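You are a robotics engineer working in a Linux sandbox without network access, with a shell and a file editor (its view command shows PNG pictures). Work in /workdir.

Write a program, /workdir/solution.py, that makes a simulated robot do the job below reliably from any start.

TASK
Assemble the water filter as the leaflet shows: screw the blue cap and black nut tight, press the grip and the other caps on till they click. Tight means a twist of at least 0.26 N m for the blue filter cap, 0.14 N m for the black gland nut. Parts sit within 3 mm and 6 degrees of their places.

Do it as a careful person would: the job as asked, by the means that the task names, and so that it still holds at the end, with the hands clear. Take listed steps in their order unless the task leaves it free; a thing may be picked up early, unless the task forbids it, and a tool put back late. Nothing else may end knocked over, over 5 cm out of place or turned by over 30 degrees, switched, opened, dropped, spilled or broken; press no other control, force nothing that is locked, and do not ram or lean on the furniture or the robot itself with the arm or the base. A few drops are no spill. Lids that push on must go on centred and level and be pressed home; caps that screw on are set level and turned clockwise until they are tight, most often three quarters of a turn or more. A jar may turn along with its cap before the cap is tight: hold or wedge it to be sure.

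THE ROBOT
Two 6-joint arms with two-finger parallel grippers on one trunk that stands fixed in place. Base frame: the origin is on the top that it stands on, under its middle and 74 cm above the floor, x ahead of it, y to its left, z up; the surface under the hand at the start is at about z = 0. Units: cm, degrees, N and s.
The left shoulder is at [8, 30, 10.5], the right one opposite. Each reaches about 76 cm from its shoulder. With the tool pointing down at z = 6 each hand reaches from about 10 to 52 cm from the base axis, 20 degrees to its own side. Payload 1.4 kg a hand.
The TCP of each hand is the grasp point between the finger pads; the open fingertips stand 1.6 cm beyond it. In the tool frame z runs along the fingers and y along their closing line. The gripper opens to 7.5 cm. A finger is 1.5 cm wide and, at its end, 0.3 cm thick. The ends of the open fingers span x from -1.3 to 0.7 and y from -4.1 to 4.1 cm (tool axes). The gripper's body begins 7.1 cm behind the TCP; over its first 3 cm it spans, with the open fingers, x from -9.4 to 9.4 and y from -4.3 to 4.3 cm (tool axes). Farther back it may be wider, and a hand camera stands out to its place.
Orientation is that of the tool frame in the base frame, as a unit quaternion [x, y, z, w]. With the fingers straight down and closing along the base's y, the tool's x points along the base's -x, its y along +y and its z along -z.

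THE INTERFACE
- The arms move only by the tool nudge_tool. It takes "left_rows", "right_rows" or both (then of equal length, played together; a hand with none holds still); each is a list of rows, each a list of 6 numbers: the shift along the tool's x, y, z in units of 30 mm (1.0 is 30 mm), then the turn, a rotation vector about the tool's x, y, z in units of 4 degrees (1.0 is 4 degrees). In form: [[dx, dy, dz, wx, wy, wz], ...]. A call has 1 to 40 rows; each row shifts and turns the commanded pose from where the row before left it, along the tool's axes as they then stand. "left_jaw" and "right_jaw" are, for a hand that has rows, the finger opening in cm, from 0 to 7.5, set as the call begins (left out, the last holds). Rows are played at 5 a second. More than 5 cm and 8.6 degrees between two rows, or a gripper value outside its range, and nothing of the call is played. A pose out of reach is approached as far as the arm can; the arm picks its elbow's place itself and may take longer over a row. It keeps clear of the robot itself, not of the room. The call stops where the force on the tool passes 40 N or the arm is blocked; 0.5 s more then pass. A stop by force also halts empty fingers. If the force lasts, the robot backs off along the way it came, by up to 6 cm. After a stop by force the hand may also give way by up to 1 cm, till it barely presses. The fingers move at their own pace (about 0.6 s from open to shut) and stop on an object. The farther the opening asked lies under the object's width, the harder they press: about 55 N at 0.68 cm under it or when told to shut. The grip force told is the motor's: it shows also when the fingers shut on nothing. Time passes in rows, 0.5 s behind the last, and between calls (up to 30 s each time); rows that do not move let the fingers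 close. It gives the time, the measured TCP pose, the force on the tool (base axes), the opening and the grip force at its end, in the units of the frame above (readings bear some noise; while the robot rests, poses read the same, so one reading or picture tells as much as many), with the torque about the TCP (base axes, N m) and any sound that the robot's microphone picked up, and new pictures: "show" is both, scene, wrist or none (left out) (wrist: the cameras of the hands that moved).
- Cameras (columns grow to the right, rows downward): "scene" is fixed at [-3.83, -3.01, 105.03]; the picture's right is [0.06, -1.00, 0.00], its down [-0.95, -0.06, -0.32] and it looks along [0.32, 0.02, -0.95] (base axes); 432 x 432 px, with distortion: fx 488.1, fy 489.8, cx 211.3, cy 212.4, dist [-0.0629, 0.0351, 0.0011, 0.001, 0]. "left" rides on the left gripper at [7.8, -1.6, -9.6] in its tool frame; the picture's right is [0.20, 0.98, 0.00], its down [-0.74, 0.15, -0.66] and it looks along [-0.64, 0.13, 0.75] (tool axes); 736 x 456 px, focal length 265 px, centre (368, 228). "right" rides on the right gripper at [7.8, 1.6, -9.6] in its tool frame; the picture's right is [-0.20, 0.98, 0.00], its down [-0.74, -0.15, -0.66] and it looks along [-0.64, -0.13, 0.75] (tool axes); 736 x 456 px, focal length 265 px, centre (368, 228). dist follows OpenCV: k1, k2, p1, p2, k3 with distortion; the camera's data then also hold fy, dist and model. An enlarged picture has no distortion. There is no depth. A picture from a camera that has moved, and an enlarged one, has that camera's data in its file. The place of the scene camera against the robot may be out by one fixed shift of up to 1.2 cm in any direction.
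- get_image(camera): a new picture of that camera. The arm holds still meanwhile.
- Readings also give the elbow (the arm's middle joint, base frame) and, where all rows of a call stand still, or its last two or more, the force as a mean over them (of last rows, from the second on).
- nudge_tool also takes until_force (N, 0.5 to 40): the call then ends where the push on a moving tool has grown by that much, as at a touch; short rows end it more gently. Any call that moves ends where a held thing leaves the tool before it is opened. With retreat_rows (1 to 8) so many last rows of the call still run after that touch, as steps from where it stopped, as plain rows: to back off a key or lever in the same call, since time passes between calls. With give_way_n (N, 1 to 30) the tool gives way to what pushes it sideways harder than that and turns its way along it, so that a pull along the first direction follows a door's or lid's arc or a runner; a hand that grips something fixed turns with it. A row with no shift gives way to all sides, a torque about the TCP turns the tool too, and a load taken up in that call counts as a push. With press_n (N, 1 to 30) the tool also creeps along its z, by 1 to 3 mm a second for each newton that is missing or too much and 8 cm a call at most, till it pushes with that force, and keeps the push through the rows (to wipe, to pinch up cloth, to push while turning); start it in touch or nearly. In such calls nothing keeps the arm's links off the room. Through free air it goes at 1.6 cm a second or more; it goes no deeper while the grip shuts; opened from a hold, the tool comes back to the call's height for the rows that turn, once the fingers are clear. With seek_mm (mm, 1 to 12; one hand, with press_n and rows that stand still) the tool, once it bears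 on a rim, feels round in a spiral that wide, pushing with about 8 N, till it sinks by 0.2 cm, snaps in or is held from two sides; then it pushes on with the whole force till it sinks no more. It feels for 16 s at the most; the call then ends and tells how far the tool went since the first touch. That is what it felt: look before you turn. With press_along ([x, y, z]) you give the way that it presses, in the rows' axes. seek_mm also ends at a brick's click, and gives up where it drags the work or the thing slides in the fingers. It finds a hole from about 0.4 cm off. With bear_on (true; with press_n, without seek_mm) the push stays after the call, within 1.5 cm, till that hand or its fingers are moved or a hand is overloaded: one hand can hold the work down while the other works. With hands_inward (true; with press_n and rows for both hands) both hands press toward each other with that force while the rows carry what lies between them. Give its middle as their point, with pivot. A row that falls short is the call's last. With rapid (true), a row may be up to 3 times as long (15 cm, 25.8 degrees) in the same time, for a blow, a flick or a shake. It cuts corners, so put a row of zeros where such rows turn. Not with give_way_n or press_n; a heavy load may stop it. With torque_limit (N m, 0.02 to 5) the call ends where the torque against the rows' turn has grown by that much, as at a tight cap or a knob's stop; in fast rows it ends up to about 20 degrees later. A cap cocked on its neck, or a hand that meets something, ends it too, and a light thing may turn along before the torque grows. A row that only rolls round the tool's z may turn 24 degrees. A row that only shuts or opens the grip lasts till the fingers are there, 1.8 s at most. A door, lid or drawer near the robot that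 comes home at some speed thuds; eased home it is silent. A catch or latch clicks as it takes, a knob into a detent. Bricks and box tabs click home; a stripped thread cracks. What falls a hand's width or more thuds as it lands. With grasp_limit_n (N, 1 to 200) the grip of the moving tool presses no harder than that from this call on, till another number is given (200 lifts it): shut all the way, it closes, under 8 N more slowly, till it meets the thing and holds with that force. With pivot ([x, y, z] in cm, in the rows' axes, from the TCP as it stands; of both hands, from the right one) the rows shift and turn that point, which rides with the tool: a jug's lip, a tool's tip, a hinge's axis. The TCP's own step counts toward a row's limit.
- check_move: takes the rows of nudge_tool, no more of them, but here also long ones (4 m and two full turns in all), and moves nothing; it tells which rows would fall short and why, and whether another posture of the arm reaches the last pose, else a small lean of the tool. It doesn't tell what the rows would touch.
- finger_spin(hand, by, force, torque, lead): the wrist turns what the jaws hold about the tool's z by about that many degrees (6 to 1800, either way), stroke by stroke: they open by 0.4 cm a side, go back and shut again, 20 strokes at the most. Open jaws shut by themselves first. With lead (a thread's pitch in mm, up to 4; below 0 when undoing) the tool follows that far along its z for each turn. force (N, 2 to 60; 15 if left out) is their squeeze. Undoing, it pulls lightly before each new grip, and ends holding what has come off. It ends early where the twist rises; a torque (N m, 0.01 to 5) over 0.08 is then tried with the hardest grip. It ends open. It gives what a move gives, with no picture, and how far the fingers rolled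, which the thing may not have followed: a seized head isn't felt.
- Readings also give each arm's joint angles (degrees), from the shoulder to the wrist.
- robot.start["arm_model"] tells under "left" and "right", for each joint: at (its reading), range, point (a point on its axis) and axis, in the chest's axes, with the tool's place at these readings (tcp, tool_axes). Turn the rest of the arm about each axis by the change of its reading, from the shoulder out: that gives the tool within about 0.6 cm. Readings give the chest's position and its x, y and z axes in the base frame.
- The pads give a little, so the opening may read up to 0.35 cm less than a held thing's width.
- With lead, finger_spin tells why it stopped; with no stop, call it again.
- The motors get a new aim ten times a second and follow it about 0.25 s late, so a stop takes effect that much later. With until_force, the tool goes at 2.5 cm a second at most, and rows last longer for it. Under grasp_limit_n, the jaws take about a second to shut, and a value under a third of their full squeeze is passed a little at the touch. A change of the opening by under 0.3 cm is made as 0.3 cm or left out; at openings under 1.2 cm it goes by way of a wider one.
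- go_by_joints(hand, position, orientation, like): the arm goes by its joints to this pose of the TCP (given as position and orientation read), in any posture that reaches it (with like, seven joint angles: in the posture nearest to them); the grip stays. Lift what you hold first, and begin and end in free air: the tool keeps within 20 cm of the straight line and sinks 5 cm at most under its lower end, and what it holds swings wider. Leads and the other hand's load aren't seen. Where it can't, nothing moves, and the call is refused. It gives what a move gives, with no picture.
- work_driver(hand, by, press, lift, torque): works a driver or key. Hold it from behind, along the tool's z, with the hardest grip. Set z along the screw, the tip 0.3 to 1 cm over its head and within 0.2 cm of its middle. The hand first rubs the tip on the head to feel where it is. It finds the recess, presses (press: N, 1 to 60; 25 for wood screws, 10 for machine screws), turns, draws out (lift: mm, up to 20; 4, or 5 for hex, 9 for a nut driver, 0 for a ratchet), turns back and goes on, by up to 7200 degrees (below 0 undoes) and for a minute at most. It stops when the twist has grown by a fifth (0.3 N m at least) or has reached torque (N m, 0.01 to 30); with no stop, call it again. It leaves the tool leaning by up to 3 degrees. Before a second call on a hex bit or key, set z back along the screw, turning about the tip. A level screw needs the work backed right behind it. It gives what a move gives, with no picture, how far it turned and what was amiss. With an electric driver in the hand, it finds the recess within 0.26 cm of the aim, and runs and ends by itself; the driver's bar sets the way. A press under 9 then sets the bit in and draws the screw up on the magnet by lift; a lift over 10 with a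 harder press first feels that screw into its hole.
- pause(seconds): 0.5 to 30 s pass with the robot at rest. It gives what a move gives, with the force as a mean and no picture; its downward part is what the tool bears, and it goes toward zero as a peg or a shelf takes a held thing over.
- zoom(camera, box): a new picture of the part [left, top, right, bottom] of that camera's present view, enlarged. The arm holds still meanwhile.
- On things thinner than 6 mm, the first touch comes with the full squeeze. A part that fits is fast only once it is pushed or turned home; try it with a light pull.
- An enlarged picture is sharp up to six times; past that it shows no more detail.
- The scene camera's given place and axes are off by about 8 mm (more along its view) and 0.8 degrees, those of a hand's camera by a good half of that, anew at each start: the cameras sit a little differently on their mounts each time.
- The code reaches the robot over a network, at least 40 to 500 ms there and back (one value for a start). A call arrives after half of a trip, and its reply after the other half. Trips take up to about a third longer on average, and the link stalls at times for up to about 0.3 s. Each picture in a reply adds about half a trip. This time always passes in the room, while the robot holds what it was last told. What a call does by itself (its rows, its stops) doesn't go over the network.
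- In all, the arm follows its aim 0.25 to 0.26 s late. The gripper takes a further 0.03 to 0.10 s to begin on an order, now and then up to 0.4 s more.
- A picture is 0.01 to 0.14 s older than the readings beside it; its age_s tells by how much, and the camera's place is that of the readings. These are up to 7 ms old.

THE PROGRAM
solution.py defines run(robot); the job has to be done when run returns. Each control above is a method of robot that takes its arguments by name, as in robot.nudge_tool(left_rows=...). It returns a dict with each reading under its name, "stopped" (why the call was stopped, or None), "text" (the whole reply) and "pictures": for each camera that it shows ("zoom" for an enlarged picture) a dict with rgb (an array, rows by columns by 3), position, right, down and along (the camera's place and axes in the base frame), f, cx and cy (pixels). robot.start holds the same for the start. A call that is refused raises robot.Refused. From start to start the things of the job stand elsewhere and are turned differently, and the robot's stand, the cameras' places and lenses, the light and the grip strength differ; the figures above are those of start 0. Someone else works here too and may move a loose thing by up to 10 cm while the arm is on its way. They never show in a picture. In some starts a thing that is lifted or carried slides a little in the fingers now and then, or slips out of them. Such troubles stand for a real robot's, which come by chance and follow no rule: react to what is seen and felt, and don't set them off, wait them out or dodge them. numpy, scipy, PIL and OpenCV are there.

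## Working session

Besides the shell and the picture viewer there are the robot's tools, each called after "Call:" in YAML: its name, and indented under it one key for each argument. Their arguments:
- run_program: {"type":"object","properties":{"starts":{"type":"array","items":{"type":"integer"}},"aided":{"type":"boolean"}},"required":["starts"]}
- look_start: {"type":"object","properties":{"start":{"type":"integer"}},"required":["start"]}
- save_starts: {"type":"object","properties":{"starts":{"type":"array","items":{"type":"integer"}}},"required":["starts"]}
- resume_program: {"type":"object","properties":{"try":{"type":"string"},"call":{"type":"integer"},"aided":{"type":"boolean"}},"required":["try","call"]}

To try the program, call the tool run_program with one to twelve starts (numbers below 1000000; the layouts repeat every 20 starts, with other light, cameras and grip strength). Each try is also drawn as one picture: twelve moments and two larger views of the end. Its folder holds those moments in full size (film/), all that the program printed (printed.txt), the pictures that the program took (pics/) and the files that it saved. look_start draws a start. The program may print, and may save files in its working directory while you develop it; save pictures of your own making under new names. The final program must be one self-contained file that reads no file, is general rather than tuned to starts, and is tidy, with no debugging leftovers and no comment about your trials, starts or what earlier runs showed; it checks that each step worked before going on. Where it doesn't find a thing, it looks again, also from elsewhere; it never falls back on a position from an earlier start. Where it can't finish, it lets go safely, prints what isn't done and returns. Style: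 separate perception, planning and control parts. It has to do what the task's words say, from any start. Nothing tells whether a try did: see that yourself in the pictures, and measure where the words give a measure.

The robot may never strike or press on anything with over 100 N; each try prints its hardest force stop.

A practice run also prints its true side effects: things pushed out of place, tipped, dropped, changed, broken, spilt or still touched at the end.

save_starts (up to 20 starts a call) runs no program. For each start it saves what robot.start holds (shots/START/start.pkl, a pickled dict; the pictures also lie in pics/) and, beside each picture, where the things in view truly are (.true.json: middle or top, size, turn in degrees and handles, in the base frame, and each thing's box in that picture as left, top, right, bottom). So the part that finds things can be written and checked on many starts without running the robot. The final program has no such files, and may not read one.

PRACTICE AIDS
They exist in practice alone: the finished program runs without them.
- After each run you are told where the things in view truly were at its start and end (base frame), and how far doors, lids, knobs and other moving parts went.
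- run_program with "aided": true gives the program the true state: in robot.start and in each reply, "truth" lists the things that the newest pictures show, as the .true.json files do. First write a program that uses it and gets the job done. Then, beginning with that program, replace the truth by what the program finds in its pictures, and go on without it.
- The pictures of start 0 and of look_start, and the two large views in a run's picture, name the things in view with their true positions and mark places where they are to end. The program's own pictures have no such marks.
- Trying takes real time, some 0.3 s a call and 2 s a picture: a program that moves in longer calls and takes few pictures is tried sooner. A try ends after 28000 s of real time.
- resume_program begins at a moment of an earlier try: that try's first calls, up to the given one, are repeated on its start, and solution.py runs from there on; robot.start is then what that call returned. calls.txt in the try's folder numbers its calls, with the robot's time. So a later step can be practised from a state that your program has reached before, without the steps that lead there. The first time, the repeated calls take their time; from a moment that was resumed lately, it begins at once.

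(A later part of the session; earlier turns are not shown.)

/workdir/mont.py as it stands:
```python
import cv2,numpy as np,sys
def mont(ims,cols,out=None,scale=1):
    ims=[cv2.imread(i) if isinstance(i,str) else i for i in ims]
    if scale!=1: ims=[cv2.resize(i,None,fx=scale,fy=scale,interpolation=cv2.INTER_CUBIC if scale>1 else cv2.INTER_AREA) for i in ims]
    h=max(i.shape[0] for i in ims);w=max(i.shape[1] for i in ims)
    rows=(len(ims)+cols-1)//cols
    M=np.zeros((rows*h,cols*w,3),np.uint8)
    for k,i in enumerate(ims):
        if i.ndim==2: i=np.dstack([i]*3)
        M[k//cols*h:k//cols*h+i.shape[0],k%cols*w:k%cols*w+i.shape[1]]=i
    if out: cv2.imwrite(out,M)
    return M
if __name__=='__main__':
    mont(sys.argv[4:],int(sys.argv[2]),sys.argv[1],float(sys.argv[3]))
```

View /workdir/m_balls.png

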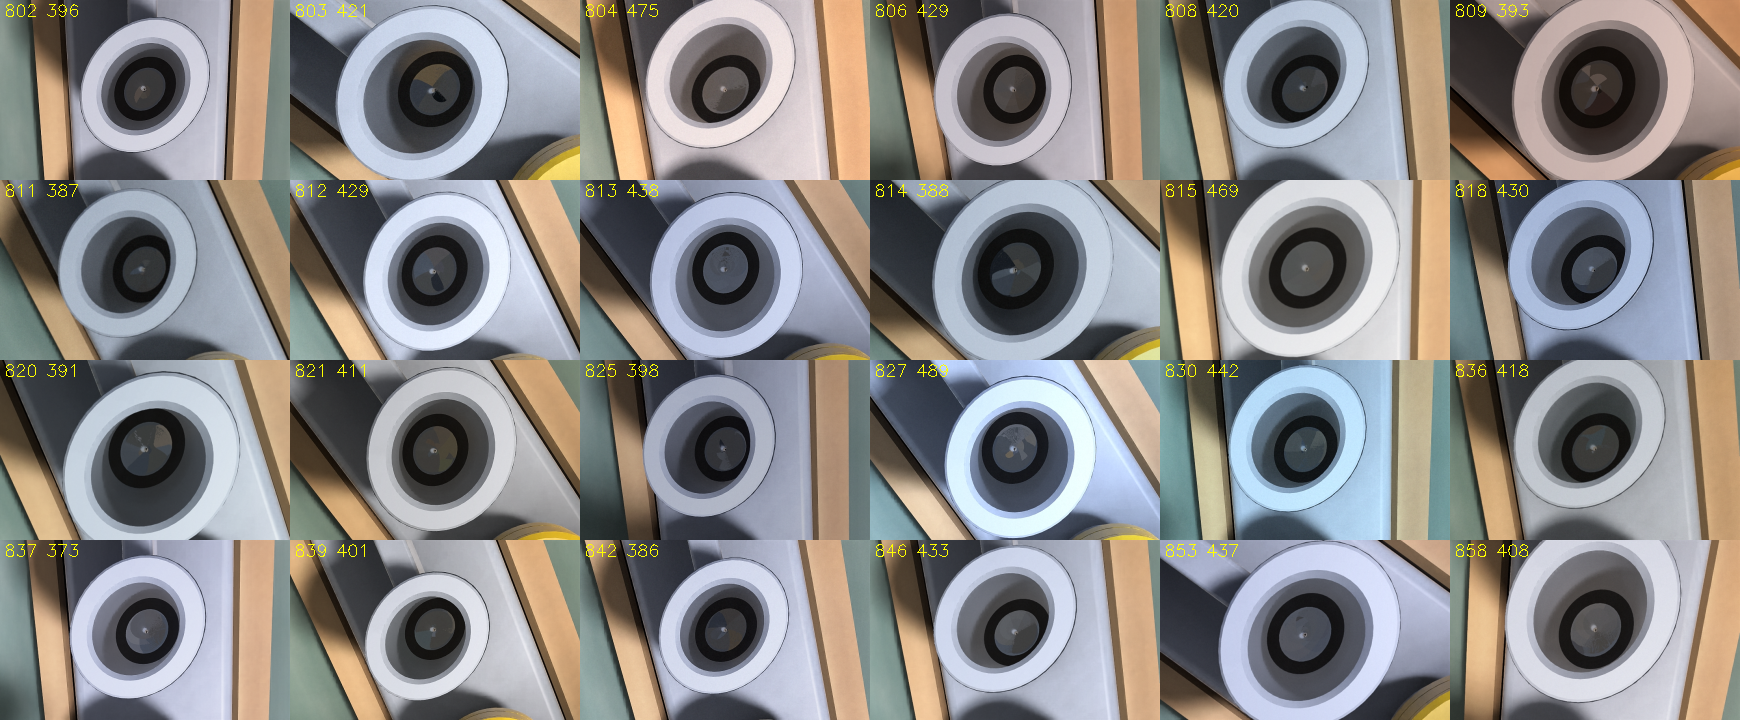

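View /workdir/m_gask.png

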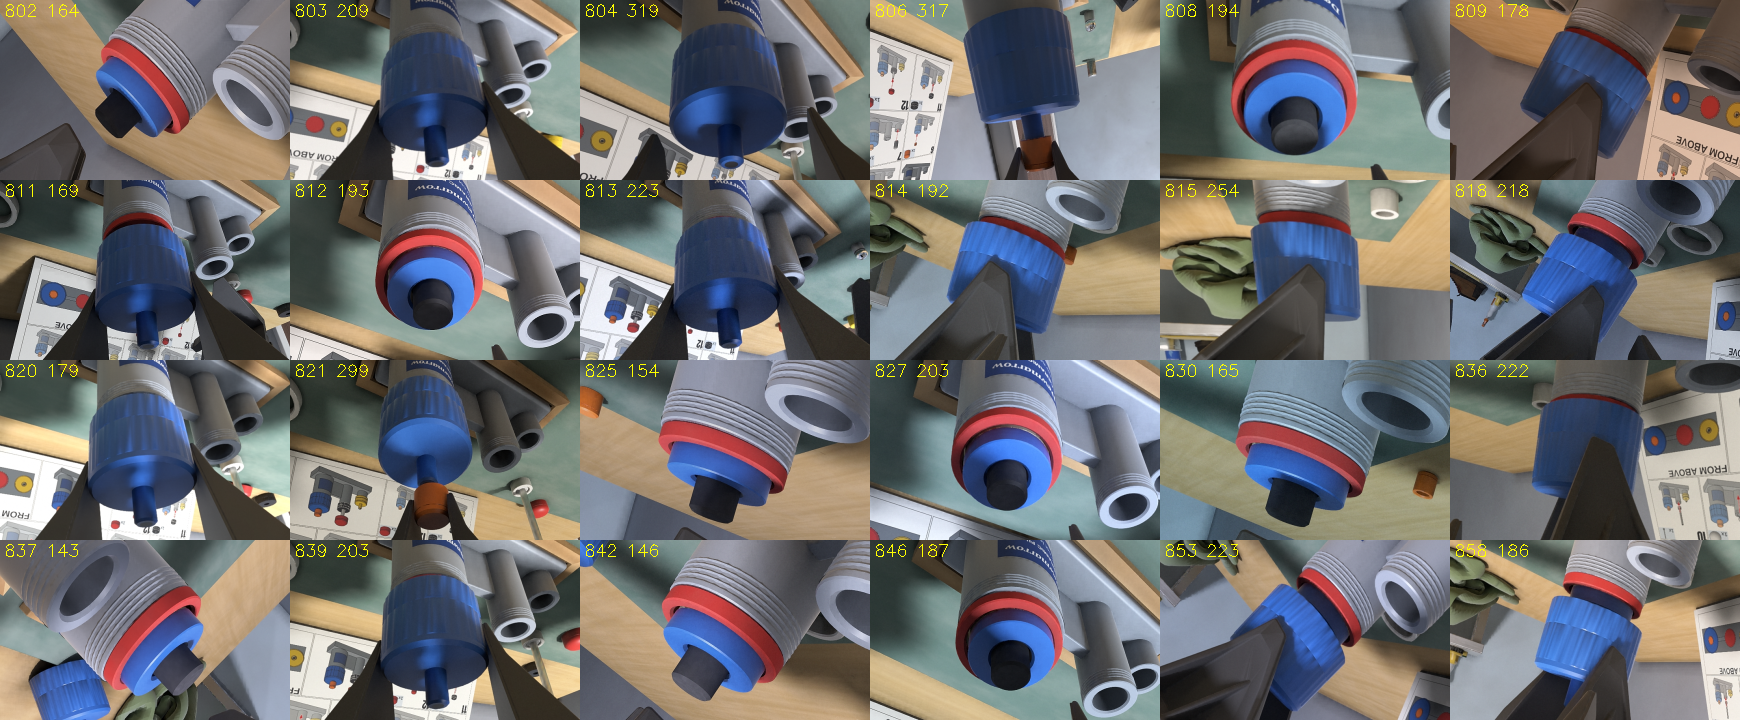

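View /workdir/m_strain.png

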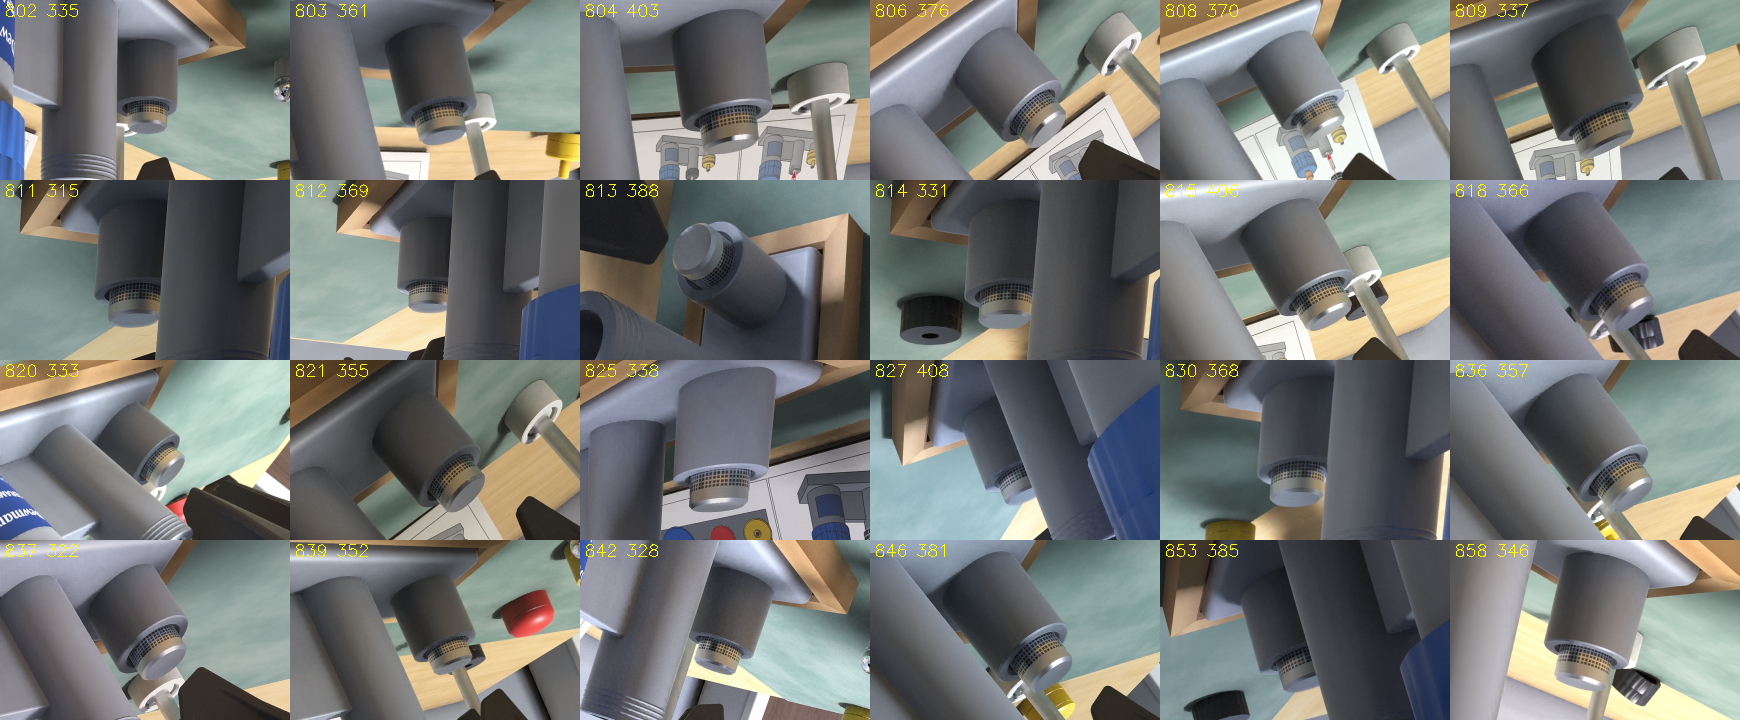

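```bash
cd /workdir && python - <<'E'
import glob, os, json, cv2, numpy as np
from mont import mont
def num(f): return int(os.path.basename(f).split('_')[0])
def lab(f,s,size=(290,180)):
    im=cv2.resize(cv2.imread(f),size,interpolation=cv2.INTER_AREA)
    cv2.putText(im,f"{s} {num(f)}",(4,16),0,0.55,(0,255,255),1); return im
def red(f):
    h=cv2.cvtColor(cv2.imread(f),cv2.COLOR_BGR2HSV); return (((h[...,0]>174)|(h[...,0]<6))&(h[...,1]>130)&(h[...,2]>50)).mean()
out=[]
for s in (803,804,806,813,820,821,839):
    d=glob.glob(f'runs/03[36]_start{s}')[0]
    fs=[f for f in sorted(glob.glob(d+'/pics/*_zoom.png'),key=num) if num(f)<290 and red(f)>0.028]
    out+=[lab(f,s) for f in fs[-3:]]
mont(out,6,'m_gask2.png')
E
```

```text
(no output)
```

View /workdir/m_gask2.png

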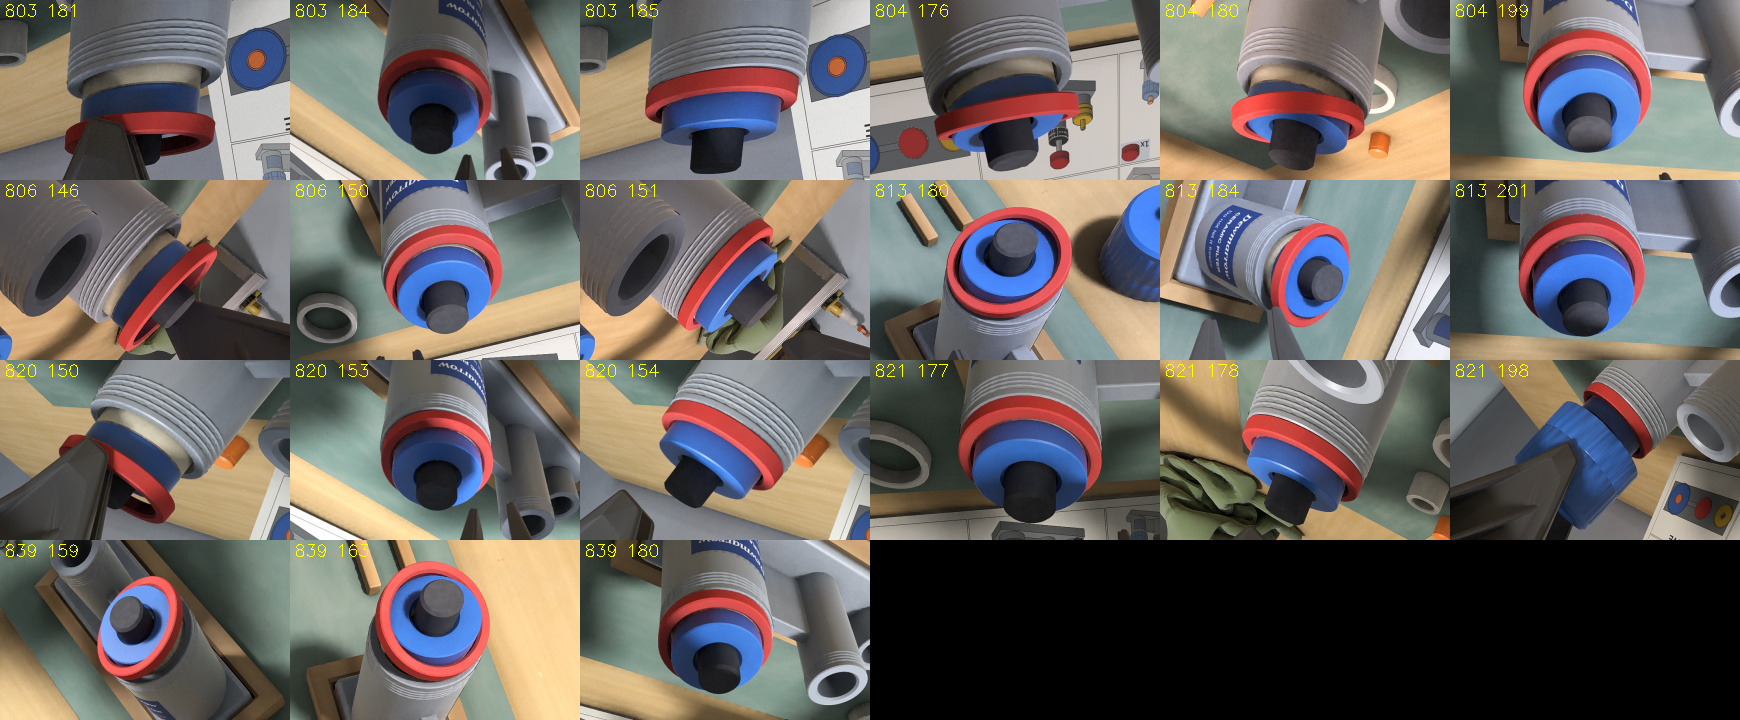

